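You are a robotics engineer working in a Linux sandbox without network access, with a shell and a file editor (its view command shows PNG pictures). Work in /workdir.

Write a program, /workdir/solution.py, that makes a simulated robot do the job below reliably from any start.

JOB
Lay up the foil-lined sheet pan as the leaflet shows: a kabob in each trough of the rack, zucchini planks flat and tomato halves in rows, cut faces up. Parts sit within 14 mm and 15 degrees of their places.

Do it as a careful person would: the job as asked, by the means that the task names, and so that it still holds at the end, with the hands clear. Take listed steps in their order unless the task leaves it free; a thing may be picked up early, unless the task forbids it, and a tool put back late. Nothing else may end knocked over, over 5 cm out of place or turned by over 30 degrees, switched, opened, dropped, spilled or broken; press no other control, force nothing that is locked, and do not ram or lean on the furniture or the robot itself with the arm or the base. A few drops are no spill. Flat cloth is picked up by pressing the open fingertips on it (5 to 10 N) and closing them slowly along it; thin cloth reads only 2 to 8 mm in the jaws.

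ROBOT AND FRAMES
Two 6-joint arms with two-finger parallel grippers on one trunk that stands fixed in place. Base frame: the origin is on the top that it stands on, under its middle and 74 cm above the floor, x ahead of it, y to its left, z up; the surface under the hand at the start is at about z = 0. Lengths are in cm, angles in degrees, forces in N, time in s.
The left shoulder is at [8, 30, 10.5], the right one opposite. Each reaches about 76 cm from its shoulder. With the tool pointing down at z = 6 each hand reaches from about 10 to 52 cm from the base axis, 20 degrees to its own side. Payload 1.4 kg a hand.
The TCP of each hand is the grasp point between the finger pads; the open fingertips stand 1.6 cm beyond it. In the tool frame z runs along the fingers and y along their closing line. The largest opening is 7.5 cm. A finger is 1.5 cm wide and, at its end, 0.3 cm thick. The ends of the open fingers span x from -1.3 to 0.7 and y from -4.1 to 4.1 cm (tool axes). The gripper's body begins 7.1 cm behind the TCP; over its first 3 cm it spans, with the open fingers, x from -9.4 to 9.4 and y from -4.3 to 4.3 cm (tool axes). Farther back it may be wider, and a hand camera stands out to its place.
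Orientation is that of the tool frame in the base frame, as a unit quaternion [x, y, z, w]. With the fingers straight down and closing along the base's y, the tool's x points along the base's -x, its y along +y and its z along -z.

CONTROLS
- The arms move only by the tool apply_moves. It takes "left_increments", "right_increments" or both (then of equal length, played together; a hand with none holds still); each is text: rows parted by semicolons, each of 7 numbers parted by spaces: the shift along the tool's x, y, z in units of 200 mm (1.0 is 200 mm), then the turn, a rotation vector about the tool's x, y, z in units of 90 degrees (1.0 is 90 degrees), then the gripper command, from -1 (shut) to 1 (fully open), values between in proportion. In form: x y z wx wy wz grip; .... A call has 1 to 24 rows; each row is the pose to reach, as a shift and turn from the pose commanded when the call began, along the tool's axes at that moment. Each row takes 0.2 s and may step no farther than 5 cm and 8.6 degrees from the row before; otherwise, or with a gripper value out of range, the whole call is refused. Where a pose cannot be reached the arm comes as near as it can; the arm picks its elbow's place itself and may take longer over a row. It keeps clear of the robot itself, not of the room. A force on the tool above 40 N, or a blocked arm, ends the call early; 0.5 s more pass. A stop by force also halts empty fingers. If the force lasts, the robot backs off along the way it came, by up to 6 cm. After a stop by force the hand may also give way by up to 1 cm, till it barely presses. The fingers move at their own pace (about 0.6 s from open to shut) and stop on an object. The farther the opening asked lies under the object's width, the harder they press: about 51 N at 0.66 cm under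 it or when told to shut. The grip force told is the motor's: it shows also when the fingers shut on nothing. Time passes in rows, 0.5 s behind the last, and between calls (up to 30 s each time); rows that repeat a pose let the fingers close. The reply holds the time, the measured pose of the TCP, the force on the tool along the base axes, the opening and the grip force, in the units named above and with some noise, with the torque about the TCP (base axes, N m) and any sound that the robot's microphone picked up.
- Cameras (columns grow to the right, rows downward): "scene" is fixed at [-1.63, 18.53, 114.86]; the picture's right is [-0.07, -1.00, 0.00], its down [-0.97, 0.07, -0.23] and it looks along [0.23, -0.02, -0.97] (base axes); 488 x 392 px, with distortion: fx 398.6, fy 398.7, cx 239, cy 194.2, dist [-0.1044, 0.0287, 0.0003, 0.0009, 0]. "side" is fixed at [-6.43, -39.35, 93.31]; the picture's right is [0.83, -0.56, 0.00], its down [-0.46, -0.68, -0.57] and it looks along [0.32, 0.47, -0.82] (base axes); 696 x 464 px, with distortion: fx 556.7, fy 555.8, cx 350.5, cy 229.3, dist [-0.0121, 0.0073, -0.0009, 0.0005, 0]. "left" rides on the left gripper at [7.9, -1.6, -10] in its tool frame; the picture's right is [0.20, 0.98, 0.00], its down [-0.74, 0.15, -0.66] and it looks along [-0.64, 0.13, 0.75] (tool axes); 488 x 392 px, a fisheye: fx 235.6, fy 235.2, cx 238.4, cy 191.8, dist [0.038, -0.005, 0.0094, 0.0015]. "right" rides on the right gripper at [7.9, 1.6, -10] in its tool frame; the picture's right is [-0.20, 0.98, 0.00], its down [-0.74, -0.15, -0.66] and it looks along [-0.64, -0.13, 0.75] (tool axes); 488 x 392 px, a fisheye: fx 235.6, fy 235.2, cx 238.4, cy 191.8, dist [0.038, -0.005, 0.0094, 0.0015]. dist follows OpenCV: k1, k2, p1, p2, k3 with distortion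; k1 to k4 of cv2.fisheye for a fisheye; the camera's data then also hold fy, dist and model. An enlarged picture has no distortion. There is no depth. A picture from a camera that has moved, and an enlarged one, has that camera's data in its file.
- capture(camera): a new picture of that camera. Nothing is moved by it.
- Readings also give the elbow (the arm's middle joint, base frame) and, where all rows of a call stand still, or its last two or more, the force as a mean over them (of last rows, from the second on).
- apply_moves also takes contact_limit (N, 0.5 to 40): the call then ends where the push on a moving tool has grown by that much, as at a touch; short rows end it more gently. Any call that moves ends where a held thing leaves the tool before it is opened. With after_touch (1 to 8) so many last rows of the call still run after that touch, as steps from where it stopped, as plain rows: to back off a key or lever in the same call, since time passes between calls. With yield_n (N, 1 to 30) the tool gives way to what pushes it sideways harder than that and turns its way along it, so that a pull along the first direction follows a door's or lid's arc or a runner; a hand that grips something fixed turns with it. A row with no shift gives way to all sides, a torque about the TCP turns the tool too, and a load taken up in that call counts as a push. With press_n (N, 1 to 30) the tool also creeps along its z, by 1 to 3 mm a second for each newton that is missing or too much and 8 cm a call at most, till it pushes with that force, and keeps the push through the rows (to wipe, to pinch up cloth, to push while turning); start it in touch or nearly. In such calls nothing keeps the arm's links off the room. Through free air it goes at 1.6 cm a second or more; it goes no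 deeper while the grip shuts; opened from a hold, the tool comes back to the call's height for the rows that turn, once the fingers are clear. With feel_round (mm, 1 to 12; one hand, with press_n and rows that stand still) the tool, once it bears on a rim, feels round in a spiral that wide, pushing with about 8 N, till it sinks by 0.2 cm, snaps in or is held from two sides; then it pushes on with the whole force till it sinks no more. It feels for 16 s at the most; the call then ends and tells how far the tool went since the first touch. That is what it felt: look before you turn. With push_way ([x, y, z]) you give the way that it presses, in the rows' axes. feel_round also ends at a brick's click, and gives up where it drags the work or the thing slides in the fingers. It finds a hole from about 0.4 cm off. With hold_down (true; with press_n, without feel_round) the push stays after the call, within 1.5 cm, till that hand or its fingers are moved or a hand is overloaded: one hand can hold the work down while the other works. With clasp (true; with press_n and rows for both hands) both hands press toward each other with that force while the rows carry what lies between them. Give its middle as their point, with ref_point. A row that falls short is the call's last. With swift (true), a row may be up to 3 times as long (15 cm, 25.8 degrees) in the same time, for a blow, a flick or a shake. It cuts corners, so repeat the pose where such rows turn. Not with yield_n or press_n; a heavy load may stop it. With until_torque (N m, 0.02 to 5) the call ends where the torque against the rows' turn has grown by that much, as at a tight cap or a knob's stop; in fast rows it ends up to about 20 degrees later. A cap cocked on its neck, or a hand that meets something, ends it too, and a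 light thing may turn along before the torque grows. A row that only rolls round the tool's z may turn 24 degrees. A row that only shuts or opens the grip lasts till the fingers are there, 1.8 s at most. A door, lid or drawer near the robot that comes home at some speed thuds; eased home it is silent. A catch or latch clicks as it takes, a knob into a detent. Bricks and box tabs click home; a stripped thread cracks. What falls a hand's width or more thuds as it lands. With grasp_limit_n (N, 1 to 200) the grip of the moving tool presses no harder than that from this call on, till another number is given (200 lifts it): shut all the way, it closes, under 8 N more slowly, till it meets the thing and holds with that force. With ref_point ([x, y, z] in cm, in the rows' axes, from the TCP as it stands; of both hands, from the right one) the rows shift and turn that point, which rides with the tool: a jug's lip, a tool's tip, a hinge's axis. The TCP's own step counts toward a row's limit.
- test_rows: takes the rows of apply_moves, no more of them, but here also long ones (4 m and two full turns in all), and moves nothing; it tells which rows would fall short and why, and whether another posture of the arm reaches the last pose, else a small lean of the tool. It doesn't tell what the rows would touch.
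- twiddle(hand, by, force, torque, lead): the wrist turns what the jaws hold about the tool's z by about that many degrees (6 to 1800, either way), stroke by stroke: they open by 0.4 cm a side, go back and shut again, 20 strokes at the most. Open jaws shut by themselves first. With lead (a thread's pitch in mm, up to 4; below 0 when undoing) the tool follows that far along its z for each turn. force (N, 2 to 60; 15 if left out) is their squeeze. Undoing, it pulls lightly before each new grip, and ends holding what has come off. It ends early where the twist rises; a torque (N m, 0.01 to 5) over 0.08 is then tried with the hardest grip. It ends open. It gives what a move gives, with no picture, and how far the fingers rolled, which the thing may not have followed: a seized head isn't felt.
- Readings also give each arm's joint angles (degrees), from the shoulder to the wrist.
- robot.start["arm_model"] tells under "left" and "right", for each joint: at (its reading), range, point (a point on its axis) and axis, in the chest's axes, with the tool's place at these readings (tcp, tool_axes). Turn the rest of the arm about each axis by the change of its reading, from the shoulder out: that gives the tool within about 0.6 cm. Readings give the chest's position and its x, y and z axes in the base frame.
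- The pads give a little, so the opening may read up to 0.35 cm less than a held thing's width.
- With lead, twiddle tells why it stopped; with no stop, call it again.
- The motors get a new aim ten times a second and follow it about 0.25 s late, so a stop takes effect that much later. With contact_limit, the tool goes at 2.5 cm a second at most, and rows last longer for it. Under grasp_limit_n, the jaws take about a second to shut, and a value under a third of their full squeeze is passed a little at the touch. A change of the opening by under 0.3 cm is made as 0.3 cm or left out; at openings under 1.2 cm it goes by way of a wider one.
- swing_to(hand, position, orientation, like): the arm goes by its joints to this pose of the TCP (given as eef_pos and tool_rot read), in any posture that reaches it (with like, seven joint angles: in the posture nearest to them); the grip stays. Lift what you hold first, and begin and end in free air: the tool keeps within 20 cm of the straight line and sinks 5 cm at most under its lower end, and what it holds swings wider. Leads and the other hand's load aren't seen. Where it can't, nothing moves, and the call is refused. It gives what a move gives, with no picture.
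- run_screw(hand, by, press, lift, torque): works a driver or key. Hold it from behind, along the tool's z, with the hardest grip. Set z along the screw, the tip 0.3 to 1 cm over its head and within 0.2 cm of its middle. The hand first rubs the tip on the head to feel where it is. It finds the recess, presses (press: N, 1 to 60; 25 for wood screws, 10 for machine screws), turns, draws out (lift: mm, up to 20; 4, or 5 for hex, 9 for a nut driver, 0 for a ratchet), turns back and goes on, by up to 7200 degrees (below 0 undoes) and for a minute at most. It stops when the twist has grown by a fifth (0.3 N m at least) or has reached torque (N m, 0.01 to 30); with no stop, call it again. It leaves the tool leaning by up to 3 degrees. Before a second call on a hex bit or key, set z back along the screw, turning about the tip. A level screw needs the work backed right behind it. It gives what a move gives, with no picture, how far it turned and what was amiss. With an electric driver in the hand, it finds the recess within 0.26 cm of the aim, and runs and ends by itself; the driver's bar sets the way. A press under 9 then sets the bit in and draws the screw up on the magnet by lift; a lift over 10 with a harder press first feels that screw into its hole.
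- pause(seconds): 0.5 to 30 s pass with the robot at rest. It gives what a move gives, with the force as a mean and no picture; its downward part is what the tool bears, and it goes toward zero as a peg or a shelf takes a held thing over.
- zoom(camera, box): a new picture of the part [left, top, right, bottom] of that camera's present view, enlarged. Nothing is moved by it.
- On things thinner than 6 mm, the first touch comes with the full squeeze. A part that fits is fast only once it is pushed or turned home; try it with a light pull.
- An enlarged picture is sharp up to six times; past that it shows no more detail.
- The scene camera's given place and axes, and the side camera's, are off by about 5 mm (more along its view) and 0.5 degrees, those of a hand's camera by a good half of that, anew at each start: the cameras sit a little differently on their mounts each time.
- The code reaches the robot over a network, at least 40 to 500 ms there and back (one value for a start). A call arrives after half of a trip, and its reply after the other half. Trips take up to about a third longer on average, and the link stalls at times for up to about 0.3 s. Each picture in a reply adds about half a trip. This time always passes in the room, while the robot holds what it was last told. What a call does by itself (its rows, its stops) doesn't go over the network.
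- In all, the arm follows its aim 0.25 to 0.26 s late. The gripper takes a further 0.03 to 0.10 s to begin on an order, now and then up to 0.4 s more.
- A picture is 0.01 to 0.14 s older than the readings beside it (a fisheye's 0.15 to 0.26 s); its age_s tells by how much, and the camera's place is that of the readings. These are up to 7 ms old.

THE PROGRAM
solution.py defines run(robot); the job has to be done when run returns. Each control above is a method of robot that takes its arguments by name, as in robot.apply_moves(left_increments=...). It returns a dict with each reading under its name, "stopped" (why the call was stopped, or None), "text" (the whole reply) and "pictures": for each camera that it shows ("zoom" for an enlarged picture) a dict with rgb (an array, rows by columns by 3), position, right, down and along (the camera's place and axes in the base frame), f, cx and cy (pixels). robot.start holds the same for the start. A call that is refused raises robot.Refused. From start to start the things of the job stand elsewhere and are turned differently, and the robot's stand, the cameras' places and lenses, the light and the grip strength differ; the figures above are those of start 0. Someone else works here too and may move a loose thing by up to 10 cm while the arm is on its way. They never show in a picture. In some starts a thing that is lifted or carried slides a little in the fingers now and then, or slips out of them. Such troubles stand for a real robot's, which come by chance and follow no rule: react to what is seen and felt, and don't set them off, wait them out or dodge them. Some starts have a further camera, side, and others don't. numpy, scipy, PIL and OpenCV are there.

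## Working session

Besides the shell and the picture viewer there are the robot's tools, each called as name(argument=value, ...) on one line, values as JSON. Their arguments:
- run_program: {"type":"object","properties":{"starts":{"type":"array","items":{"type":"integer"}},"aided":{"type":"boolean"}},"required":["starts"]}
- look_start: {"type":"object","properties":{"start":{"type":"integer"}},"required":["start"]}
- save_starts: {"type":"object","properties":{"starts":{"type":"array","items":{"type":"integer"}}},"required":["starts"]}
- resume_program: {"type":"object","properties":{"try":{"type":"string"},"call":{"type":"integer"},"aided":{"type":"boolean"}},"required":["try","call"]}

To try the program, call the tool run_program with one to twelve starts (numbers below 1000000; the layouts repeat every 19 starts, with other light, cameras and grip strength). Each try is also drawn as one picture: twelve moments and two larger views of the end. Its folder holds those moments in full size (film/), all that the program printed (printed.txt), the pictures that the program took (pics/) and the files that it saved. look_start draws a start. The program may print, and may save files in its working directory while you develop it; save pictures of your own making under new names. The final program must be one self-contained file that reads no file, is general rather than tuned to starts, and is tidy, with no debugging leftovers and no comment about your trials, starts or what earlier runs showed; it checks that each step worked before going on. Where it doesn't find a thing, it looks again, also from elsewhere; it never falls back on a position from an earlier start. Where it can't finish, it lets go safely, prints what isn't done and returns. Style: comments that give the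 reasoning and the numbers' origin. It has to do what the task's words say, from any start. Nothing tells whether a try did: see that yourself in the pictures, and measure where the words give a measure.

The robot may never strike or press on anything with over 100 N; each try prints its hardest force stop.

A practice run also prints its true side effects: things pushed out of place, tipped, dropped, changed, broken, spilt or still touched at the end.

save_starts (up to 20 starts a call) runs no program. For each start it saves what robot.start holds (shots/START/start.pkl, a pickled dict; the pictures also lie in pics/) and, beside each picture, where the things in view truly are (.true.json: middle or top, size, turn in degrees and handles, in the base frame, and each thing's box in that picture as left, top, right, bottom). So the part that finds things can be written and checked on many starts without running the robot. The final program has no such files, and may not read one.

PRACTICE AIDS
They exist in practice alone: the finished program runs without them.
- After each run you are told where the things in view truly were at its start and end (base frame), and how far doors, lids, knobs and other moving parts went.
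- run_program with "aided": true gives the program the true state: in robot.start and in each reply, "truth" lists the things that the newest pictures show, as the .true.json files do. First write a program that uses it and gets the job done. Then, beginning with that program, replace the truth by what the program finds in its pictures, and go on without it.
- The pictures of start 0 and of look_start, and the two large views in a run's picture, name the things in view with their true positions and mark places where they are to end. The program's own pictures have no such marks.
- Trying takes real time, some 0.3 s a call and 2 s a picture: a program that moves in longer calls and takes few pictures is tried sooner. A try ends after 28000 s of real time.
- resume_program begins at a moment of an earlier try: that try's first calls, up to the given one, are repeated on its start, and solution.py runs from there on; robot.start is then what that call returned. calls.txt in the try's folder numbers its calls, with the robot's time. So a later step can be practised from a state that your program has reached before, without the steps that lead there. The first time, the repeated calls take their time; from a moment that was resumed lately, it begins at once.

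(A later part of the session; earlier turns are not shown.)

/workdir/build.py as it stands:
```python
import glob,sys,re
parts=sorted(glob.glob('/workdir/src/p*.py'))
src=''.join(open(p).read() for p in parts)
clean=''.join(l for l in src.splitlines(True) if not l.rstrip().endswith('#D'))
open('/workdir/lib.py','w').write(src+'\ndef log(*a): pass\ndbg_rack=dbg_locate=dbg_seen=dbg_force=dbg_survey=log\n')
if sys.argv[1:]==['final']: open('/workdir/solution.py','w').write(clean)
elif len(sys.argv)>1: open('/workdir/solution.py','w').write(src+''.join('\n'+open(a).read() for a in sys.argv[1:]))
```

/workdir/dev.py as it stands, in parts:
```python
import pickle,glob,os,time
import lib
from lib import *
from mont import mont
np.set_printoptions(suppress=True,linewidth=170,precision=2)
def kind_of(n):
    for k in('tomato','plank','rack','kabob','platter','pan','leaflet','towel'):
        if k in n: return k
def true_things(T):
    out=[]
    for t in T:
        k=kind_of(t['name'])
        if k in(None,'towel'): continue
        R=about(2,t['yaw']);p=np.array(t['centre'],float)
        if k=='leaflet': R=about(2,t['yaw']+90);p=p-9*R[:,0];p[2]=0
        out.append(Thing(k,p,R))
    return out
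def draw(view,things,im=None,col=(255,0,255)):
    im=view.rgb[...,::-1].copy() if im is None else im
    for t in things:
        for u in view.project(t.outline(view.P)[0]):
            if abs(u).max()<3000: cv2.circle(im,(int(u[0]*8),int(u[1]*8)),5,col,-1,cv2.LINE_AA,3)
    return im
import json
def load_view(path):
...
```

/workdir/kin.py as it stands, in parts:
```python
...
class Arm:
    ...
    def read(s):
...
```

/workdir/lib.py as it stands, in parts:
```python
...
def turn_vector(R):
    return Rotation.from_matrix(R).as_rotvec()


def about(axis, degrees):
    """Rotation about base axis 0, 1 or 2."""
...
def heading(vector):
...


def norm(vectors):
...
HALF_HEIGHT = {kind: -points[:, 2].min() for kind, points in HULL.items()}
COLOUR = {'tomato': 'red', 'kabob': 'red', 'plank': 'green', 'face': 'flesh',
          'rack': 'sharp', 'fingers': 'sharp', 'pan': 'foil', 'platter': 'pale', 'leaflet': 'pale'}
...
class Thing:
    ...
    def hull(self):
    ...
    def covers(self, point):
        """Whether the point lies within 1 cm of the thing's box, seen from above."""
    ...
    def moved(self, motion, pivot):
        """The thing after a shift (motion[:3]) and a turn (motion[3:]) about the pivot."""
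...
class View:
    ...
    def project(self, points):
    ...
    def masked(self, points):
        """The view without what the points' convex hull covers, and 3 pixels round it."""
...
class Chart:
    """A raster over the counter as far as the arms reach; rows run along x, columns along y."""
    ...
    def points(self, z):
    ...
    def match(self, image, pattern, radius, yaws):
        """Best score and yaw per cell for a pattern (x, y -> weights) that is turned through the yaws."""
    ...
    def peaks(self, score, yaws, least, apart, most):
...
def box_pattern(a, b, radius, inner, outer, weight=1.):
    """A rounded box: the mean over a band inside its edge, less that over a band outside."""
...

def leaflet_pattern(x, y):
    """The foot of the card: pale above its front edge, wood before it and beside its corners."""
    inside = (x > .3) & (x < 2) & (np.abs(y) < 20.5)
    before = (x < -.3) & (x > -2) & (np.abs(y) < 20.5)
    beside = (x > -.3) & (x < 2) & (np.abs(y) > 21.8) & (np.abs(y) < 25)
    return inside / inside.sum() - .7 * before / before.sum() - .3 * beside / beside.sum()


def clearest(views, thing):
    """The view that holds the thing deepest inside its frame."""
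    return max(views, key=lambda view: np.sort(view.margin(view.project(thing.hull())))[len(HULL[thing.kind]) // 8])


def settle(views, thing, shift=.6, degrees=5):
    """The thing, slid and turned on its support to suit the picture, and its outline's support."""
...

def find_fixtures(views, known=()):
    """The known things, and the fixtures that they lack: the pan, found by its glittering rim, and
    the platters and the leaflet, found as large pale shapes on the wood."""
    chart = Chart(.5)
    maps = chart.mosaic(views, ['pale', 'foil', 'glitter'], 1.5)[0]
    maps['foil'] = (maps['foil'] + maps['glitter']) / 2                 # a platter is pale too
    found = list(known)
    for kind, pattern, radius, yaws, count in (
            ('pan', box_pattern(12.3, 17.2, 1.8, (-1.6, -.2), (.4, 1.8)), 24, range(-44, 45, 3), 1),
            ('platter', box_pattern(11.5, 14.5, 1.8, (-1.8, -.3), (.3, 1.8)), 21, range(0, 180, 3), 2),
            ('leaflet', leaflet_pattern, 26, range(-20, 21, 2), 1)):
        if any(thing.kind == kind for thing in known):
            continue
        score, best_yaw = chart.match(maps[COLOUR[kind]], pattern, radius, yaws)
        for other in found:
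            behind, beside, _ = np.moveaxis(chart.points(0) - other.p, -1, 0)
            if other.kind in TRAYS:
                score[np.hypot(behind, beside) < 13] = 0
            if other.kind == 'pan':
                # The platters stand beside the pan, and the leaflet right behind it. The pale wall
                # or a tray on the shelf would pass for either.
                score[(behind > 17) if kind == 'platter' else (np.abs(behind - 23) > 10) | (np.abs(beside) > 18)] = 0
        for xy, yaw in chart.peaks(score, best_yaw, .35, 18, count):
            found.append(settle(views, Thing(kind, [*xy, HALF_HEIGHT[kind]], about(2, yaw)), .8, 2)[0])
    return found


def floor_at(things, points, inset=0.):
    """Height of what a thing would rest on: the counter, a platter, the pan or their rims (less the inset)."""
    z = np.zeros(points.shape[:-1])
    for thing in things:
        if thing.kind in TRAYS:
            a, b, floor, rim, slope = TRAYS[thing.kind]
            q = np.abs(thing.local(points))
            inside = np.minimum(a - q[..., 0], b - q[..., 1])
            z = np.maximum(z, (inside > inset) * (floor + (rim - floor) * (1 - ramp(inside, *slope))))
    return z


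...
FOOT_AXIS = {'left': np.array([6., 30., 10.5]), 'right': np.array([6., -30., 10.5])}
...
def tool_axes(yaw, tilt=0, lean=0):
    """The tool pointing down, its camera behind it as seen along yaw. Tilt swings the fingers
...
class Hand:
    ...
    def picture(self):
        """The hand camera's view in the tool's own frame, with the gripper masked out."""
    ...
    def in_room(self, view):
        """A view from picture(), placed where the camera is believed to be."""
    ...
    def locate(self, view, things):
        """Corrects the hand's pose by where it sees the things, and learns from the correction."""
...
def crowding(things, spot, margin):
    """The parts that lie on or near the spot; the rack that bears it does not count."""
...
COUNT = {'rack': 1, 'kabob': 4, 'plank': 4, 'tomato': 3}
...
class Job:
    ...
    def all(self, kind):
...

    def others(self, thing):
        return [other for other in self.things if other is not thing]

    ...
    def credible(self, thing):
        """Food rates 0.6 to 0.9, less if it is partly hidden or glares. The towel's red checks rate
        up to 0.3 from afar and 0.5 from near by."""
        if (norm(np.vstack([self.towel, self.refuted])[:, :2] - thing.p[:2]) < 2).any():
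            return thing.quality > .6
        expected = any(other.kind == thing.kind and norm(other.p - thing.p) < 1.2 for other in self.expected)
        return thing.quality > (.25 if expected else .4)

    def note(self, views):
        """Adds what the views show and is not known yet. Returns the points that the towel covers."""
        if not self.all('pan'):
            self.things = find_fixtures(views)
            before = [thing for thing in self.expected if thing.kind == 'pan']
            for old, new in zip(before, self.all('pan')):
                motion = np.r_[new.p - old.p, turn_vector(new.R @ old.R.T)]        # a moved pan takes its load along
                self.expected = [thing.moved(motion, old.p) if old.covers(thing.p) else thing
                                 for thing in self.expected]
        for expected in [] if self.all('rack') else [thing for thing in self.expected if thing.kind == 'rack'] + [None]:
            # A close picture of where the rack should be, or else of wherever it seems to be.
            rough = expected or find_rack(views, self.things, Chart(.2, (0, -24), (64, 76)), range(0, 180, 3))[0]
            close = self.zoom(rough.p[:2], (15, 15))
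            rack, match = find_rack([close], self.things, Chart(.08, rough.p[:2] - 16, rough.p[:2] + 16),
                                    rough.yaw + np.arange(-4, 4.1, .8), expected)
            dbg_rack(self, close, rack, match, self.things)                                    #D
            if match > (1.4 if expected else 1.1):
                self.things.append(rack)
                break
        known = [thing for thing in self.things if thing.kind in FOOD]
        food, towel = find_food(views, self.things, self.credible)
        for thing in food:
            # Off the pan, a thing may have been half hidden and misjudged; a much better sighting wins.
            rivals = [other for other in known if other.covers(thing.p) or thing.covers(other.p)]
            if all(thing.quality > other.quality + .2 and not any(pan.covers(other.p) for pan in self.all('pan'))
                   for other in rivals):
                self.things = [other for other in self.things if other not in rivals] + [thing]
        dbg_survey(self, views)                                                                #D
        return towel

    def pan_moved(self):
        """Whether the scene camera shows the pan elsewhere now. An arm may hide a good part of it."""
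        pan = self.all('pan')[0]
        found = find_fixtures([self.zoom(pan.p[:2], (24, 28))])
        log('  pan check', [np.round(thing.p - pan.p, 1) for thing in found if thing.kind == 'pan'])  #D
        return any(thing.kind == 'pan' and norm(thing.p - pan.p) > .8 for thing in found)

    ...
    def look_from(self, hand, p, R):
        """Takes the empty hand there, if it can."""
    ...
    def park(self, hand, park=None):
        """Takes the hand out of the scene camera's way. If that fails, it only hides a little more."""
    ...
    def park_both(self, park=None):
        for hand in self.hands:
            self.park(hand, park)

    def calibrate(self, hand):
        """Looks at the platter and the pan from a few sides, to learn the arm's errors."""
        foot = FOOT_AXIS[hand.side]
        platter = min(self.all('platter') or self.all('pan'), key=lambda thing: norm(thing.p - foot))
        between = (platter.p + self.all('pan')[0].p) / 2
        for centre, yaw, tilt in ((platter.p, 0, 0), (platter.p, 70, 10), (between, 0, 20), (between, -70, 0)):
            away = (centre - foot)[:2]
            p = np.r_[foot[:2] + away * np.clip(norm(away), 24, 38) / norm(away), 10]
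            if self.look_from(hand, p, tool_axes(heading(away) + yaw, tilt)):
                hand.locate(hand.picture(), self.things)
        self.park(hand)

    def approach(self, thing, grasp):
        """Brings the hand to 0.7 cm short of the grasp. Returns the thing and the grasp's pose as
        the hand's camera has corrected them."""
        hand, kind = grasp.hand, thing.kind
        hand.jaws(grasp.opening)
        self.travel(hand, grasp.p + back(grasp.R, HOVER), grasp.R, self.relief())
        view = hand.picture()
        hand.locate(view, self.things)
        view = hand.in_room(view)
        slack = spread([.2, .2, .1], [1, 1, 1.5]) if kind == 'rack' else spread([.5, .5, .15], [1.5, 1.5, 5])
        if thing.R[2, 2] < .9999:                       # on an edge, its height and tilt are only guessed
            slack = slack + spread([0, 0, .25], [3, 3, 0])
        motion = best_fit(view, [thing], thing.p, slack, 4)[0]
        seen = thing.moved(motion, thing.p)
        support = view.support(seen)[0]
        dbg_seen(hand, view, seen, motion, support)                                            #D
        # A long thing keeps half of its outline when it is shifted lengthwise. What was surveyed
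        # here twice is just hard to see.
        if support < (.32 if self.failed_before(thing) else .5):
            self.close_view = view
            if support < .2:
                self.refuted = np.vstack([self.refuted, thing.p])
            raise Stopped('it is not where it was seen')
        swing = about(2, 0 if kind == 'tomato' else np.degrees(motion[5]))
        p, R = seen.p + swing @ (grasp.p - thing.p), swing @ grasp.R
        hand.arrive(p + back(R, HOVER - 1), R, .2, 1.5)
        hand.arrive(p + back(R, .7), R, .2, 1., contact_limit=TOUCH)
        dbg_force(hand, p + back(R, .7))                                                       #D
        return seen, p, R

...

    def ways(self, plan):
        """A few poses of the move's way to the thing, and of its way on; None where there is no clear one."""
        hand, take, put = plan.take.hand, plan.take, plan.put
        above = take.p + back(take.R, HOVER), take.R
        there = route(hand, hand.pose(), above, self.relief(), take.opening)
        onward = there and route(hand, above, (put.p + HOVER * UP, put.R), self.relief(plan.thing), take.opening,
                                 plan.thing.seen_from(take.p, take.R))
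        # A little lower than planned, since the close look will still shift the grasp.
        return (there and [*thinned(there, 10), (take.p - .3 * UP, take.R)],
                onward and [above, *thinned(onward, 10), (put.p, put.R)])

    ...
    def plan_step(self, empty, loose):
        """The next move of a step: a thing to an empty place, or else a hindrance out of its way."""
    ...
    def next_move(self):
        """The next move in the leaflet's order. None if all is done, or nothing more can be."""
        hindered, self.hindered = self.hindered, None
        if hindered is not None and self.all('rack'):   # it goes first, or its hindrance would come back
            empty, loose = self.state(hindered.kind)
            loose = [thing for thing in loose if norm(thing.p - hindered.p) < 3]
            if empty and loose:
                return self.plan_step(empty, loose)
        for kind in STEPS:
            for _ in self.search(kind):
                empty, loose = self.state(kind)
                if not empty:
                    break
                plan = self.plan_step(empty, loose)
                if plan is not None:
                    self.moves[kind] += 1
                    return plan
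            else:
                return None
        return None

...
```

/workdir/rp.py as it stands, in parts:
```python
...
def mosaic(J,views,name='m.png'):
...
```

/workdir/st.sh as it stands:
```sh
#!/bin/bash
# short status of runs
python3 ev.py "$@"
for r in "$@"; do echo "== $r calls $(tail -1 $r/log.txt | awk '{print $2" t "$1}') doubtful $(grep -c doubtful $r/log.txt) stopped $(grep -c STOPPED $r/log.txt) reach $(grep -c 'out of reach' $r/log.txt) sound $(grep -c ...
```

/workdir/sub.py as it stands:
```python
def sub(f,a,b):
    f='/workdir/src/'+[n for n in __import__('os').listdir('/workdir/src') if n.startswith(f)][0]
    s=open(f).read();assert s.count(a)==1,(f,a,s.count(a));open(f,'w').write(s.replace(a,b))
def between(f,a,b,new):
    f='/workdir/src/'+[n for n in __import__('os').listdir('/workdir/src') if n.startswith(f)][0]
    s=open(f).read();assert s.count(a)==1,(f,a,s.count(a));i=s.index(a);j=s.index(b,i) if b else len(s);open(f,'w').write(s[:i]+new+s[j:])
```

```bash
cd /workdir && cat > e11.py <<'E'
from sub import *
between('p3','def leaflet_pattern(x, y):','def clearest','')
between('p3','def find_fixtures(views, known=()):','def floor_at','''def find_trays(views):
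    """The pan by its glittering rim, and the platters as large pale shapes on the wood."""
    chart = Chart(.5)
    maps = chart.mosaic(views, ['pale', 'foil', 'glitter'], 1.5)[0]
    maps['foil'] = (maps['foil'] + maps['glitter']) / 2                 # a platter is pale too
    found = []
    for kind, pattern, radius, yaws, count in (
            ('pan', box_pattern(12.3, 17.2, 1.8, (-1.6, -.2), (.4, 1.8)), 24, range(-44, 45, 3), 1),
            ('platter', box_pattern(11.5, 14.5, 1.8, (-1.8, -.3), (.3, 1.8)), 21, range(0, 180, 3), 2)):
        score, best_yaw = chart.match(maps[COLOUR[kind]], pattern, radius, yaws)
        for pan in found:
            # The platters stand beside the pan. The pale wall behind it would pass for one.
            away = (chart.points(0) - pan.p)[..., :2]
            score[(norm(away) < 13) | (away[..., 0] > 17)] = 0
        for xy, yaw in chart.peaks(score, best_yaw, .35, 18, count):
            found.append(settle(views, Thing(kind, [*xy, HALF_HEIGHT[kind]], about(2, yaw)), .8, 2)[0])
    return found


def leaflet_pattern(x, y):
    """The foot of the card: pale above its front edge, wood before it and beside its corners."""
    inside = (x > .3) & (x < 2) & (np.abs(y) < 20.5)
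    before = (x < -.3) & (x > -2) & (np.abs(y) < 20.5)
    beside = (x > -.3) & (x < 2) & (np.abs(y) > 21.8) & (np.abs(y) < 25)
    return inside / inside.sum() - .7 * before / before.sum() - .3 * beside / beside.sum()


def find_leaflet(views, pan, share):
    """The leaflet in a list, if about that share of its foot is seen.

    It stands right behind the pan. Elsewhere, the wall or a tray on a shelf would pass for it.
    """
    chart, views = Chart(.5), [view.masked(pan.hull()) for view in views]
    score, yaws = chart.match(chart.mosaic(views, ['pale'], .3)[0]['pale'], leaflet_pattern, 26, range(-20, 21, 2))
    behind, beside, _ = np.moveaxis(chart.points(0) - pan.p, -1, 0)
    score[(behind < 13) | (behind > 33) | (np.abs(beside) > 18)] = 0
    return [settle(views, Thing('leaflet', [*xy, 0], about(2, yaw)), .8, 2)[0]
            for xy, yaw in chart.peaks(score, yaws, share, 18, 1)]


''')
between('p6',"""        if not self.all('pan'):
            self.things = find_fixtures(views)""","            # A close picture of where","""        if not self.all('pan'):
            self.things = find_trays(views)
            for old, new in zip(self.last('pan'), self.all('pan')):
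                motion = np.r_[new.p - old.p, turn_vector(new.R @ old.R.T)]        # a moved pan takes its load along
                self.expected = [thing.moved(motion, old.p) if old.covers(thing.p) else thing
                                 for thing in self.expected]
            # A shelf may hide the leaflet from the scene camera; it is then kept as a hand saw it.
            in_sight = [card for pan in self.all('pan') for card in find_leaflet(views, pan, .8)]
            self.things += in_sight or self.last('leaflet')
        for expected in [] if self.all('rack') else self.last('rack') + [None]:
""")
sub('p6',"""    def others(self, thing):
""","""    def last(self, kind):
        return [thing for thing in self.expected if thing.kind == kind]

    def others(self, thing):
""")
sub('p6',"expected = any(other.kind == thing.kind and norm(other.p - thing.p) < 1.2 for other in self.expected)",
 "expected = any(norm(other.p - thing.p) < 1.2 for other in self.last(thing.kind))")
sub('p6',"found = find_fixtures([self.zoom","found = find_trays([self.zoom")
between('p6',"    def calibrate(self, hand):","    def approach",'''    def calibrate(self):
        """Each hand looks at its platter and the pan from a few sides, to learn the arm's errors."""
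        pan, views = self.all('pan')[0], []
        for hand in self.hands:
            foot = FOOT_AXIS[hand.side]
            platter = min(self.all('platter') or [pan], key=lambda thing: norm(thing.p - foot))
            between = (platter.p + pan.p) / 2
            for centre, yaw, tilt in ((platter.p, 0, 0), (platter.p, 70, 10), (between, 0, 20), (between, -70, 0)):
                away = (centre - foot)[:2]
                p = np.r_[foot[:2] + away * np.clip(norm(away), 24, 38) / norm(away), 10]
                if self.look_from(hand, p, tool_axes(heading(away) + yaw, tilt)):
                    view = hand.picture()
                    hand.locate(view, self.things)
                    views.append(hand.in_room(view))
            self.park(hand)
        if not self.all('leaflet'):
            self.things += find_leaflet(views, pan, .5)

''')
sub('p6',"""                for hand in self.hands:
                    self.calibrate(hand)
""","""                self.calibrate()
""")
sub('p6',"""                plan = self.plan_step(empty, loose)
                if plan is not None:
""","""                plan = None if self.lost(kind, empty) else self.plan_step(empty, loose)
                if plan is not None:
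""")
sub('p6',"""    def ways(self, plan):
""","""    def lost(self, kind, places):
        \"\"\"Whether a thing that lay on one of the places is nowhere to be seen now. Glare may hide
        it, so it has to be found before anything is put there.\"\"\"
        gone = [old for old in self.last(kind) if all(norm(old.p - new.p) > 2 for new in self.all(kind))]
        return len(self.all(kind)) < COUNT[kind] and any(crowding(gone, place, 0) for place in places)

    def ways(self, plan):
""")
E
python3 e11.py && python3 build.py && grep -n find_fixtures src/*.py; python3 rp.py 065_start1005 7 209 246; python3 - <<'E'
from dev import *
v=load_view('runs/065_start1005/pics/246_zoom.png')
uv=v.project(np.array([-3.9,-16.3,2.3]));print(uv)
v2=load_view('runs/065_start1005/pics/247_zoom.png');
out=[]
for w in (v,v2):
    x,y=w.project(np.array([-3.6,-16.3,2.3])).astype(int)
    c=w.rgb[y-24:y+24,x-24:x+24];print(c[24,8:42:3]);r=(w.maps['red'][y-24:y+24,x-24:x+24]*255).astype(np.uint8)
    out+= [c[...,::-1],np.dstack([r]*3)]
cv2.imwrite('m.png',cv2.resize(np.hstack(out),None,fx=6,fy=6,interpolation=0))
E
```

```text
7 kab(23.9 45.2 22 q0.77) kab(31.8 31.0 -2 q0.77) kab(32.4 36.3 1 q0.77) kab(31.8 20.3 -2 q0.75) pan(25.9 -3.1 -4 q1.00) pla(24.0 -28.1 86 q0.92) pla(30.5 -28.9 91 q0.91) pla(37.0 -28.1 85 q0.91) pla(20.8 -47.1 10 q0.90) pla(24.9 28.2 89 q1.00) pla(26.9 -33.3 90 q1.00) rac(18.3 28.5 0 q1.00) tom(38.1 -46.8 0 q0.91) towel 3572
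209 kab(34.0 5.1 85 q0.79) kab(24.5 5.8 85 q0.79) kab(29.2 5.4 85 q0.78) kab(23.9 45.2 22 q0.77) pan(25.9 -3.1 -4 q1.00) pla(24.0 -28.2 86 q0.92) pla(30.5 -28.9 91 q0.92) pla(37.0 -28.1 85 q0.91) pla(20.8 -47.1 10 q0.90) pla(25.0 28.2 89 q1.00) pla(26.9 -33.3 90 q1.00) rac(26.9 5.6 84 q1.00) tom(38.1 -46.8 0 q0.91) towel 3565
246 kab(19.8 6.1 85 q0.80) kab(24.5 5.8 85 q0.79) kab(34.0 5.1 85 q0.79) kab(29.2 5.4 85 q0.78) pan(25.9 -3.1 -4 q1.00) pla(24.0 -28.2 86 q0.92) pla(30.5 -28.9 91 q0.92) pla(37.0 -28.1 85 q0.90) pla(20.8 -47.1 10 q0.90) pla(25.0 28.2 89 q1.00) pla(26.9 -33.3 90 q1.00) rac(26.9 5.6 85 q1.00) tom(38.1 -46.8 0 q0.91) towel 3597
[254.18  52.07]
[[144 103  79]
 [136  95  75]
 [239 195 202]
 [234 199 207]
 [227 198 210]
 [239 215 221]
 [238 213 220]
 [230 204 215]
 [232 207 214]
 [238 208 206]
 [157 115  88]
 [167 126  95]]
[[135  96  73]
 [127  86  71]
 [231 184 193]
 [228 189 199]
 [222 189 201]
 [241 212 219]
 [240 212 218]
 [232 201 212]
 [230 202 211]
 [235 206 213]
 [145 103  91]
 [149 111  85]]
```

View /workdir/m.png

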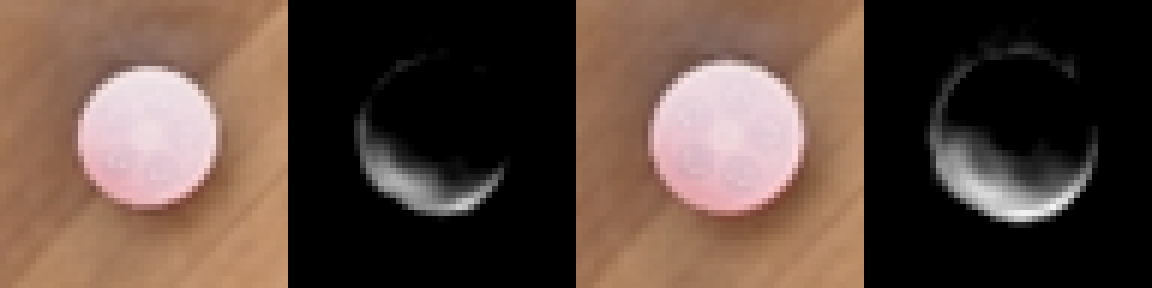

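```bash
cd /workdir; python3 build.py shim.py && python3 -c "import ast;ast.parse(open('solution.py').read())"
```

```text
(no output)
```

run_program(starts=[1005,49,258,239], aided=true)

```text
start 1005: the program ran to its end; ended at 1118 s after 589 calls; force stops 0; side effects: none; picture: runs/066_start1005/film.png
truly, at the start (base frame, cm): foil-lined sheet pan middle [27.8, -2.9, 1.2], turned -4.0 degrees; kabob rack middle [20.1, 28.8, 1.7], turned 0.0 degrees; shaped beef kabob middle [34.4, 36.9, 1.9], turned 2.0 degrees; zucchini plank middle [22.8, -47.6, 0.9], turned -169.0 degrees; shaped beef kabob middle [33.8, 31.5, 1.9], turned -2.0 degrees; zucchini plank middle [26.1, -28.4, 1.3], turned -93.0 degrees; shaped beef kabob middle [25.8, 46.0, 1.5], turned -155.0 degrees; zucchini plank middle [32.7, -29.2, 1.3], turned -88.0 degrees; shaped beef kabob middle [33.9, 20.7, 1.9], turned -2.0 degrees; zucchini plank middle [39.3, -28.4, 1.3], turned -95.0 degrees; tomato half middle [-2.1, -16.3, 1.2], turned -170.0 degrees; tomato half middle [52.8, -31.3, 1.2], turned -137.0 degrees; tomato half middle [40.4, -47.2, 1.2], turned -157.0 degrees; vegetable platter middle [29.4, -33.5, 0.6], turned -90.0 degrees; meat platter middle [26.9, 28.8, 0.6], turned -90.0 degrees; leaflet middle [54.7, 1.7, 13.3], turned -86.0 degrees
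truly, at the end (base frame, cm): foil-lined sheet pan middle [27.8, -2.9, 1.2], turned -4.0 degrees; kabob rack middle [28.8, 5.6, 1.7], turned -94.0 degrees; shaped beef kabob middle [26.3, 6.0, 2.9], turned -94.0 degrees; zucchini plank middle [20.1, -5.9, 1.3], turned -94.0 degrees; shaped beef kabob middle [31.2, 5.4, 2.8], turned -94.0 degrees; zucchini plank middle [30.1, -6.8, 1.3], turned -94.0 degrees; shaped beef kabob middle [21.6, 6.2, 2.9], turned 86.0 degrees; zucchini plank middle [35.1, -7.4, 1.3], turned -95.0 degrees; shaped beef kabob middle [35.9, 4.9, 2.9], turned -94.0 degrees; zucchini plank middle [25.2, -6.5, 1.3], turned -94.0 degrees; tomato half middle [26.8, -15.0, 1.6], turned 71.0 degrees; tomato half middle [20.4, -14.3, 1.6], turned -113.0 degrees; tomato half middle [33.4, -15.4, 1.6], turned -144.0 degrees
The rack needs another try: the held thing left the tool.
The pan is laid up as the leaflet shows.

start 49: the program ran to its end; ended at 1080 s after 504 calls; force stops 0; side effects: none; picture: runs/066_start49/film.png
truly, at the start (base frame, cm): foil-lined sheet pan middle [29.4, 8.3, 1.2], turned 3.0 degrees; kabob rack middle [21.3, 40.8, 1.7], turned 2.0 degrees; shaped beef kabob middle [49.4, 40.1, 1.5], turned 94.0 degrees; zucchini plank middle [20.3, -38.3, 0.9], turned 9.0 degrees; shaped beef kabob middle [34.9, 44.0, 1.9], turned 0.0 degrees; zucchini plank middle [8.9, -12.3, 0.9], turned -1.0 degrees; shaped beef kabob middle [35.7, 38.7, 1.9], turned 4.0 degrees; zucchini plank middle [31.4, -17.9, 1.3], turned -90.0 degrees; shaped beef kabob middle [35.4, 33.2, 1.9], turned 0.0 degrees; zucchini plank middle [38.0, -17.3, 1.3], turned -97.0 degrees; tomato half middle [24.3, -26.1, 1.6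], turned 174.0 degrees; tomato half middle [49.1, -28.1, 1.2], turned 18.0 degrees; tomato half middle [39.1, -26.5, 1.6], turned -15.0 degrees; vegetable platter middle [27.9, -22.1, 0.6], turned -92.0 degrees; meat platter middle [28.1, 41.1, 0.6], turned -88.0 degrees; leaflet middle [55.3, 10.4, 13.3], turned -89.0 degrees
truly, at the end (base frame, cm): foil-lined sheet pan middle [29.4, 8.3, 1.2], turned 3.0 degrees; kabob rack middle [28.9, 16.6, 1.7], turned -87.0 degrees; shaped beef kabob middle [26.5, 16.6, 2.8], turned 93.0 degrees; zucchini plank middle [22.3, 4.2, 1.3], turned 93.0 degrees; shaped beef kabob middle [36.0, 17.2, 2.9], turned -87.0 degrees; zucchini plank middle [32.2, 4.5, 1.3], turned 94.0 degrees; shaped beef kabob middle [21.7, 16.3, 2.9], turned -87.0 degrees; zucchini plank middle [37.0, 5.0, 1.3], turned -86.0 degrees; shaped beef kabob middle [31.3, 16.8, 2.9], turned -86.0 degrees; zucchini plank middle [27.4, 4.5, 1.3], turned -86.0 degrees; tomato half middle [30.0, -3.6, 1.6], turned 174.0 degrees; tomato half middle [23.6, -3.8, 1.6], turned 66.0 degrees; tomato half middle [36.5, -3.3, 1.6], turned -15.0 degrees
The kabob needs another try: the held thing left the tool.
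The pan is laid up as the leaflet shows.

start 258: the program ran to its end; ended at 892 s after 515 calls; force stops 0; side effects: none; picture: runs/066_start258/film.png
truly, at the start (base frame, cm): foil-lined sheet pan middle [29.4, 8.3, 1.2], turned 3.0 degrees; kabob rack middle [21.3, 40.8, 1.7], turned 2.0 degrees; shaped beef kabob middle [49.4, 40.1, 1.5], turned 94.0 degrees; zucchini plank middle [20.3, -38.3, 0.9], turned 9.0 degrees; shaped beef kabob middle [34.9, 44.0, 1.9], turned 0.0 degrees; zucchini plank middle [8.9, -12.3, 0.9], turned -1.0 degrees; shaped beef kabob middle [35.7, 38.7, 1.9], turned 4.0 degrees; zucchini plank middle [31.4, -17.9, 1.3], turned -90.0 degrees; shaped beef kabob middle [35.4, 33.2, 1.9], turned 0.0 degrees; zucchini plank middle [38.0, -17.3, 1.3], turned -97.0 degrees; tomato half middle [24.3, -26.1, 1.6], turned 174.0 degrees; tomato half middle [49.1, -28.1, 1.2], turned 18.0 degrees; tomato half middle [39.1, -26.5, 1.6], turned -15.0 degrees; vegetable platter middle [27.9, -22.1, 0.6], turned -92.0 degrees; meat platter middle [28.1, 41.1, 0.6], turned -88.0 degrees; leaflet middle [55.3, 10.4, 13.3], turned -89.0 degrees
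truly, at the end (base frame, cm): foil-lined sheet pan middle [29.4, 8.3, 1.2], turned 3.0 degrees; kabob rack middle [28.9, 16.7, 1.7], turned -87.0 degrees; shaped beef kabob middle [21.7, 16.4, 2.9], turned -87.0 degrees; zucchini plank middle [22.3, 4.6, 1.3], turned 94.0 degrees; shaped beef kabob middle [26.4, 16.6, 2.9], turned -87.0 degrees; zucchini plank middle [32.1, 4.8, 1.3], turned -87.0 degrees; shaped beef kabob middle [36.1, 16.9, 2.8], turned -87.0 degrees; zucchini plank middle [37.0, 5.4, 1.3], turned -86.0 degrees; shaped beef kabob middle [31.3, 16.9, 2.9], turned -87.0 degrees; zucchini plank middle [27.3, 4.9, 1.3], turned -87.0 degrees; tomato half middle [30.1, -3.4, 1.6], turned -174.0 degrees; tomato half middle [23.6, -3.3, 1.6], turned 19.0 degrees; tomato half middle [36.6, -2.9, 1.6], turned -15.0 degrees
The plank needs another try: the force on the tool changed by as much as was asked.
The plank needs another try: the force on the tool changed by as much as was asked.
The pan is laid up as the leaflet shows.

start 239: the program ran to its end; ended at 713 s after 434 calls; force stops 0; side effects: none; picture: runs/066_start239/film.png
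truly, at the start (base frame, cm): foil-lined sheet pan middle [29.4, 8.3, 1.2], turned 3.0 degrees; kabob rack middle [21.3, 40.8, 1.7], turned 2.0 degrees; shaped beef kabob middle [49.4, 40.1, 1.5], turned 94.0 degrees; zucchini plank middle [20.3, -38.3, 0.9], turned 9.0 degrees; shaped beef kabob middle [34.9, 44.0, 1.9], turned 0.0 degrees; zucchini plank middle [8.9, -12.3, 0.9], turned -1.0 degrees; shaped beef kabob middle [35.7, 38.7, 1.9], turned 4.0 degrees; zucchini plank middle [31.4, -17.9, 1.3], turned -90.0 degrees; shaped beef kabob middle [35.4, 33.2, 1.9], turned 0.0 degrees; zucchini plank middle [38.0, -17.3, 1.3], turned -97.0 degrees; tomato half middle [24.3, -26.1, 1.6], turned 174.0 degrees; tomato half middle [49.1, -28.1, 1.2], turned 18.0 degrees; tomato half middle [39.1, -26.5, 1.6], turned -15.0 degrees; vegetable platter middle [27.9, -22.1, 0.6], turned -92.0 degrees; meat platter middle [28.1, 41.1, 0.6], turned -88.0 degrees; leaflet middle [55.3, 10.4, 13.3], turned -89.0 degrees
truly, at the end (base frame, cm): foil-lined sheet pan middle [29.4, 8.3, 1.2], turned 3.0 degrees; kabob rack middle [28.9, 16.8, 1.7], turned -87.0 degrees; shaped beef kabob middle [21.7, 16.5, 2.8], turned 93.0 degrees; zucchini plank middle [22.4, 3.9, 1.3], turned 93.0 degrees; shaped beef kabob middle [26.5, 16.8, 2.8], turned -87.0 degrees; zucchini plank middle [27.3, 4.3, 1.3], turned -86.0 degrees; shaped beef kabob middle [36.0, 17.2, 2.8], turned -87.0 degrees; zucchini plank middle [32.3, 4.4, 1.3], turned -87.0 degrees; shaped beef kabob middle [31.3, 17.1, 2.9], turned -87.0 degrees; zucchini plank middle [37.2, 4.8, 1.3], turned -86.0 degrees; tomato half middle [30.2, -3.9, 1.6], turned 175.0 degrees; tomato half middle [23.7, -4.1, 1.6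], turned 65.0 degrees; tomato half middle [36.9, -3.5, 1.6], turned 22.0 degrees
The pan is laid up as the leaflet shows.
```

```bash
cd /workdir && ./st.sh runs/066_*; for r in runs/066_*; do echo $r; grep survey $r/log.txt | grep -o "lea([^)]*)" | uniq -c | tr '\n' ' '; grep -c SEARCH $r/log.txt; done; grep -v "  at\|rack \[" runs/066_start258/log.txt | grep -B8 -A3 STOPPED | cut -c1-330
```

```text
066_start1005 r1 0.41 (+0.4 +0.0) 0° k4 0.43 (+0.4 +0.1) 0° p4 0.55 (+0.1 -0.1) 1° t3 0.33 (-0.1 -0.2) 0° | moves 14 search 2 tilted [4, 3, 2]
066_start239 r1 0.06 (-0.1 +0.0) 0° k4 0.19 (-0.1 +0.1) 0° p4 0.52 (+0.2 -0.3) 1° t3 0.47 (+0.2 -0.3) 0° | moves 12 search 0 tilted [4]
066_start258 r1 0.10 (-0.1 -0.1) 0° k4 0.26 (-0.1 -0.1) 0° p4 0.46 (+0.1 +0.3) 1° t3 0.58 (+0.1 +0.3) 0° | moves 15 search 0 tilted [4, 1, 2]
066_start49 r1 0.20 (-0.1 -0.2) 0° k4 0.16 (-0.1 -0.1) 1° p4 0.36 (+0.1 -0.1) 1° t3 0.13 (+0.0 -0.0) 0° | moves 14 search 0 tilted [2, 29, 5]
== runs/066_start1005 calls 589 t 1115 doubtful 11 stopped 1 reach 0 sound 0
The rack needs another try: the held thing left the tool.
== runs/066_start239 calls 434 t 711 doubtful 0 stopped 0 reach 0 sound 0
== runs/066_start258 calls 515 t 889 doubtful 1 stopped 4 reach 0 sound 0
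The plank needs another try: the force on the tool changed by as much as was asked.
The plank needs another try: the force on the tool changed by as much as was asked.
== runs/066_start49 calls 504 t 1074 doubtful 0 stopped 1 reach 0 sound 0
The kabob needs another try: the held thing left the tool.
runs/066_start1005
     32 lea(42.7 0.6 2) 2
runs/066_start239
      1 lea(45.1 10.7 0)      13 lea(45.2 10.7 0) 0
runs/066_start258
     16 lea(45.2 8.3 1) 0
runs/066_start49
     16 lea(44.5 9.6 1) 0
 517 286   pan check [array([-0.1, -0. , -0. ])]
 517 287   seen plank [-0.06  0.17  1.66] m [0.01 0.   0.03 0.49 2.06 0.3 ] support 0.68
 517 287   locate right m [-0.1  -0.16  0.29  0.01 -0.16  0.19] score 35.66 sd 0.23
 523 291 opened 4.24
 539 303 survey kab(25.4 15.0 91) kab(30.3 15.3 91) kab(20.7 14.8 92) kab(35.0 15.3 92) lea(45.2 8.3 1) pan(28.4 6.8 3) pla(36.1 3.8 93) pla(31.2 3.2 93) pla(19.3 -40.6 8) pla(26.3 3.2 93) pla(26.6 39.9 92) pla(26.3 -24.8 88) rac(27.9 15.1 93) tom(23.3 -28.2 0) tom(38.3 -28.5 0) tom(48.3 -30.0 0)
 539 304 MOVE plank [ 19.34 -40.62   0.9 ] 8.78 -> [21.27  2.76  1.3 ] right [0. 0. 0. 0. 1.] lean 0.0 skew 0 5.7 0.0 0.0
 553 308   locate right m [-0.15 -0.1  -0.1  -0.34 -0.13 -0.44] score 33.4 sd 0.24
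 553 308   seen plank [ 19.29 -40.62   0.99] m [-0.05 -0.01  0.09 -0.15 -0.05  0.23] support 0.63
 557 311   STOPPED stopped in row 3 (right hand): the force on the tool changed by as much as was asked; the commanded pose now lies on the row's line, as far along as the tool got 2.7, -10.8, 0.0, 139.1, 51.3, 89.9, -34.4] | right_elbow: [3.3, -28.89, 36.41] | right joints allow a turn about the tool's z of: [170.0, -80.0] | ch
 560 314 opened 6.39
 571 325 survey kab(25.4 15.0 91) kab(30.3 15.3 92) kab(20.7 14.8 92) kab(35.0 15.3 92) lea(45.2 8.3 1) pan(28.4 6.8 3) pla(36.1 3.8 93) pla(31.2 3.2 93) pla(19.3 -40.6 8) pla(26.3 3.2 93) pla(26.6 39.9 92) pla(26.3 -24.8 88) rac(27.9 15.1 93) tom(23.3 -28.2 0) tom(38.3 -28.5 0) tom(48.3 -30.0 0)
 571 326 MOVE plank [ 19.33 -40.62   0.9 ] 8.84 -> [21.27  2.76  1.3 ] right [10.  0.  0.  0.  1.] lean 0.0 skew 0 5.7 1.29 0.11
 586 330   locate right m [ 0.05 -0.08 -0.11 -0.14 -0.13 -0.23] score 34.91 sd 0.22
 586 330   seen plank [ 19.3  -40.63   0.9 ] m [-0.03 -0.01  0.   -0.34  0.76 -0.12] support 0.67
 591 334   STOPPED stopped in row 3 (right hand): the force on the tool changed by as much as was asked; the commanded pose now lies on the row's line, as far along as the tool got 7.8, -20.0, 0.0, 144.4, 47.3, 83.7, -38.9] | right_elbow: [-0.19, -26.7, 35.29] | right joints allow a turn about the tool's z of: [10.0, -80.0] | ch
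 595 337 opened 6.38
 606 348 survey kab(25.4 15.0 91) kab(30.3 15.3 91) kab(20.7 14.8 92) kab(35.0 15.3 92) lea(45.2 8.3 1) pan(28.4 6.8 3) pla(36.1 3.8 93) pla(31.2 3.2 93) pla(19.3 -40.6 8) pla(26.3 3.2 93) pla(26.6 39.9 92) pla(26.3 -24.8 88) rac(27.9 15.1 93) tom(23.3 -28.2 0) tom(38.3 -28.5 0) tom(48.3 -30.0 0)
 606 349   TEXT right hand would fall short: row 9, 10, 11, 12, 13 (row 9: the arm would meet the robot's body; short by 2.0 cm and 3.0 degrees; another posture of the arm reaches the last pose)
--
 679 387   pan check [array([-0., -0., -0.])]
 679 388   seen plank [-0.14  0.11  1.62] m [-0.12 -0.01 -0.02  0.94  2.08  0.34] support 0.65
 679 388   locate right m [-0.08 -0.05  0.15 -0.02 -0.24  0.4 ] score 31.39 sd 0.2
 685 393 opened 4.29
 702 405 survey kab(30.3 15.3 92) kab(25.4 15.0 91) kab(20.7 14.8 92) kab(35.0 15.3 92) lea(45.2 8.3 1) pan(28.4 6.8 3) pla(36.1 3.8 93) pla(31.2 3.2 93) pla(21.4 2.9 93) pla(26.3 3.2 93) pla(26.6 39.9 92) pla(26.4 -24.8 88) rac(27.8 15.1 92) tom(23.3 -28.2 0) tom(38.3 -28.5 0) tom(48.3 -30.0 0)
 702 406 MOVE tomato [ 38.32 -28.45   1.67] 0.07 -> [35.64 -4.55  1.55] right [0.  0.  0.  0.  1.2] lean 0.0 skew 0 6.6 0.0 0.0
 724 411   locate right m [-0.07 -0.18 -0.18  0.01 -0.34 -0.48] score 36.63 sd 0.19
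 724 411   seen tomato [ 38.3  -28.5    1.63] m [-0.01 -0.04 -0.04 -0.48  1.16 -0.26] support 0.91
 733 418   STOPPED stopped in row 1 (right hand): the held thing left the tool; the commanded pose is now the measured one width: 4.56 | right_gripper_force: 3.1 | right_joint angles: [14.0, 17.2, 0.0, 107.8, 53.0, 90.0, -84.4] | right_elbow: [15.5, -27.61, 35.7] | right joints allow a turn about the tool's z of: [210.0, -30.0] 
 733 418 shut 4.56 3.1
 735 420   seen tomato [-0.04  0.15  1.65] m [-0.12 -0.01  0.04 -1.89  0.95  0.17] support 0.82
 740 422   pan check [array([-0.1, -0. , -0. ])]
 740 423   seen tomato [-0.18  0.13  1.67] m [-0.19 -0.05  0.03 -2.69  4.94  0.1 ] support 0.8
 740 423   locate right m [ 0.08 -0.24 -0.    0.16  0.34  0.27] score 27.66 sd 0.19
 748 429 opened 5.25
 764 441 survey kab(25.4 15.0 91) kab(30.3 15.3 91) kab(20.7 14.8 92) kab(35.0 15.3 92) lea(45.2 8.3 1) pan(28.4 6.8 3) pla(36.1 3.8 93) pla(31.2 3.2 93) pla(21.4 2.9 92) pla(26.3 3.2 93) pla(26.6 39.9 92) pla(25.9 -24.7 88) rac(27.8 15.1 92) tom(22.9 -28.2 0) tom(35.7 -4.6 0) tom(48.3 -30.0 0)
 764 442 MOVE tomato [ 22.9  -28.16   1.55] 0.08 -> [29.15 -4.94  1.55] right [0.  0.  0.  0.  1.2] lean 0.0 skew 0 6.6 0.0 0.0
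 784 446   locate right m [ 0.04  0.39 -0.1   0.53 -0.37  0.11] score 26.23 sd 0.19
 784 446   seen tomato [ 22.89 -28.17   1.56] m [-0.02 -0.01  0.01 -0.01  0.07 -0.07] support 0.92
 792 453   STOPPED stopped in row 1 (right hand): the held thing left the tool; the commanded pose is now the measured one dth: 4.33 | right_gripper_force: 5.3 | right_joint angles: [26.9, -13.4, 0.0, 139.7, 52.6, 89.3, -72.2] | right_elbow: [2.28, -31.79, 36.19] | right joints allow a turn about the tool's z of: [210.0, -40.0] 
 792 453 shut 4.33 5.3
 794 455   seen tomato [-0.02  0.14  1.6 ] m [-0.12 -0.01  0.06 -0.11  1.58 -0.03] support 0.71
 800 457   pan check [array([-0.1, -0. , -0. ])]
```

```bash
cd /workdir && awk '$2>=300 && $2<=400' runs/066_start258/log.txt | grep -v "rack \[\|survey" | cut -c1-200; ls runs/066_start258/*seen.jpg | tr '\n' ' '; python3 - <<'E'
import cv2,numpy as np
d='/workdir/runs/066_start258/'
ims=[cv2.imread(d+f) for f in ('308_loc.jpg','330_loc.jpg')]
cv2.imwrite('/workdir/m.png',cv2.resize(np.hstack(ims),None,fx=1.5,fy=1.5))
E
```

```text
 539 304 MOVE plank [ 19.34 -40.62   0.9 ] 8.78 -> [21.27  2.76  1.3 ] right [0. 0. 0. 0. 1.] lean 0.0 skew 0 5.7 0.0 0.0
 553 308   locate right m [-0.15 -0.1  -0.1  -0.34 -0.13 -0.44] score 33.4 sd 0.24
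 553 308   seen plank [ 19.29 -40.62   0.99] m [-0.05 -0.01  0.09 -0.15 -0.05  0.23] support 0.63
 556 310   at [ 0.1  -0.02  0.07] F [-0.3, -0.3, 0.6]
 557 311   STOPPED stopped in row 3 (right hand): the force on the tool changed by as much as was asked; the commanded pose now lies on the row's line, as far along as the tool got 2.7, -10.8, 0.0, 13
 560 314 opened 6.39
 571 326 MOVE plank [ 19.33 -40.62   0.9 ] 8.84 -> [21.27  2.76  1.3 ] right [10.  0.  0.  0.  1.] lean 0.0 skew 0 5.7 1.29 0.11
 586 330   locate right m [ 0.05 -0.08 -0.11 -0.14 -0.13 -0.23] score 34.91 sd 0.22
 586 330   seen plank [ 19.3  -40.63   0.9 ] m [-0.03 -0.01  0.   -0.34  0.76 -0.12] support 0.67
 590 333   at [0.06 0.03 0.01] F [0.9, -0.5, 0.2]
 591 334   STOPPED stopped in row 3 (right hand): the force on the tool changed by as much as was asked; the commanded pose now lies on the row's line, as far along as the tool got 7.8, -20.0, 0.0, 14
 595 337 opened 6.38
 606 349   TEXT right hand would fall short: row 9, 10, 11, 12, 13 (row 9: the arm would meet the robot's body; short by 2.0 cm and 3.0 degrees; another posture of the arm reaches the last pose)
 606 350   TEXT right hand would fall short: row 9, 10, 11 (row 9: the arm would meet the robot's body; short by 2.0 cm and 3.0 degrees; no clear posture reaches the last pose from here; it does with 
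 606 350   doubtful [ 19.33 -40.62   0.9 ] [-10.  -7.   0.   0.   1.] [-171.19  -10.     -7.  ] False 6.87 True True
 606 351 MOVE plank [ 19.33 -40.62   0.9 ] 8.81 -> [ 14.39 -41.38   0.9 ] right None lean 0.0 skew 0 0.4 0 0
 623 354   wide [ 0.14  0.28  0.74 -1.28 -0.22  0.24] 29.48 against 13.26
 623 354   locate right m [ 0.14  0.28  0.74 -1.28 -0.22  0.24] score 29.48 sd 0.64
 623 354   seen plank [ 19.35 -40.57   0.96] m [ 0.01  0.04  0.06 -0.58 -0.22  0.75] support 0.85
 627 357   at [ 0.   -0.    0.08] F [-0.1, -0.3, 0.6]
 628 358   at [ 0.05 -0.08  0.03] F [-0.4, -0.8, 0.6]
 633 359   at [0.41 0.19 0.03] F [1.5, 0.0, 0.8]
 634 360 opened 1.16
 642 371 MOVE plank [ 14.73 -41.67   0.9 ] 16.07 -> [21.27  2.76  1.3 ] right [0. 0. 0. 0. 1.] lean 0.0 skew 0 5.7 0.22 0.0
 655 375   wide [-0.29 -0.08  0.71 -0.44  0.57 -0.27] 31.14 against 18.97
 655 375   locate right m [-0.29 -0.08  0.71 -0.44  0.57 -0.27] score 31.14 sd 0.63
 655 375   seen plank [ 14.69 -41.66   0.96] m [-0.03  0.01  0.06 -0.4   0.3   0.27] support 0.85
 658 377   at [ 0.01 -0.04 -0.04] F [0.1, -0.7, -0.1]
 661 379   at [-0.02 -0.05 -0.02] F [0.3, 1.0, -0.5]
 664 381 shut 3.59 4.3
 666 383   seen plank [-0.04  0.13  1.64] m [ 0.08 -0.01  0.13 -0.43  1.47  0.32] support 0.9
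 679 387   pan check [array([-0., -0., -0.])]
 679 388   seen plank [-0.14  0.11  1.62] m [-0.12 -0.01 -0.02  0.94  2.08  0.34] support 0.65
 679 388   locate right m [-0.08 -0.05  0.15 -0.02 -0.24  0.4 ] score 31.39 sd 0.2
 682 390   at [-0.03 -0.03  0.06] F [0.4, 1.5, 0.6]
 684 392   at [ 0.03  0.01 -0.01] F [-0.7, -1.2, -1.4]
 685 393 opened 4.29
runs/066_start258/045_seen.jpg runs/066_start258/053_seen.jpg runs/066_start258/057_seen.jpg runs/066_start258/079_seen.jpg runs/066_start258/086_seen.jpg runs/066_start258/090_seen.jpg runs/066_start258/110_seen.jpg runs/066_start258/119_seen.jpg runs/066_start258/123_seen.jpg runs/066_start258/143_seen.jpg runs/066_start258/151_seen.jpg runs/066_start258/155_seen.jpg runs/066_start258/175_seen.jpg runs/066_start258/183_seen.jpg runs/066_start258/188_seen.jpg runs/066_start258/209_seen.jpg runs/066_start258/217_seen.jpg runs/066_start258/220_seen.jpg runs/066_start258/243_seen.jpg runs/066_start258/251_seen.jpg runs/066_start258/255_seen.jpg runs/066_start258/277_seen.jpg runs/066_start258/284_seen.jpg runs/066_start258/287_seen.jpg runs/066_start258/308_seen.jpg runs/066_start258/330_seen.jpg runs/066_start258/354_seen.jpg runs/066_start258/375_seen.jpg runs/066_start258/383_seen.jpg runs/066_start258/388_seen.jpg runs/066_start258/411_seen.jpg runs/066_start258/420_seen.jpg runs/066_start258/423_seen.jpg runs/066_start258/446_seen.jpg runs/066_start258/455_seen.jpg runs/066_start258/458_seen.jpg runs/066_start258/481_seen.jpg runs/066_start258/493_seen.jpg runs/066_start258/497_seen.jpg 
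```

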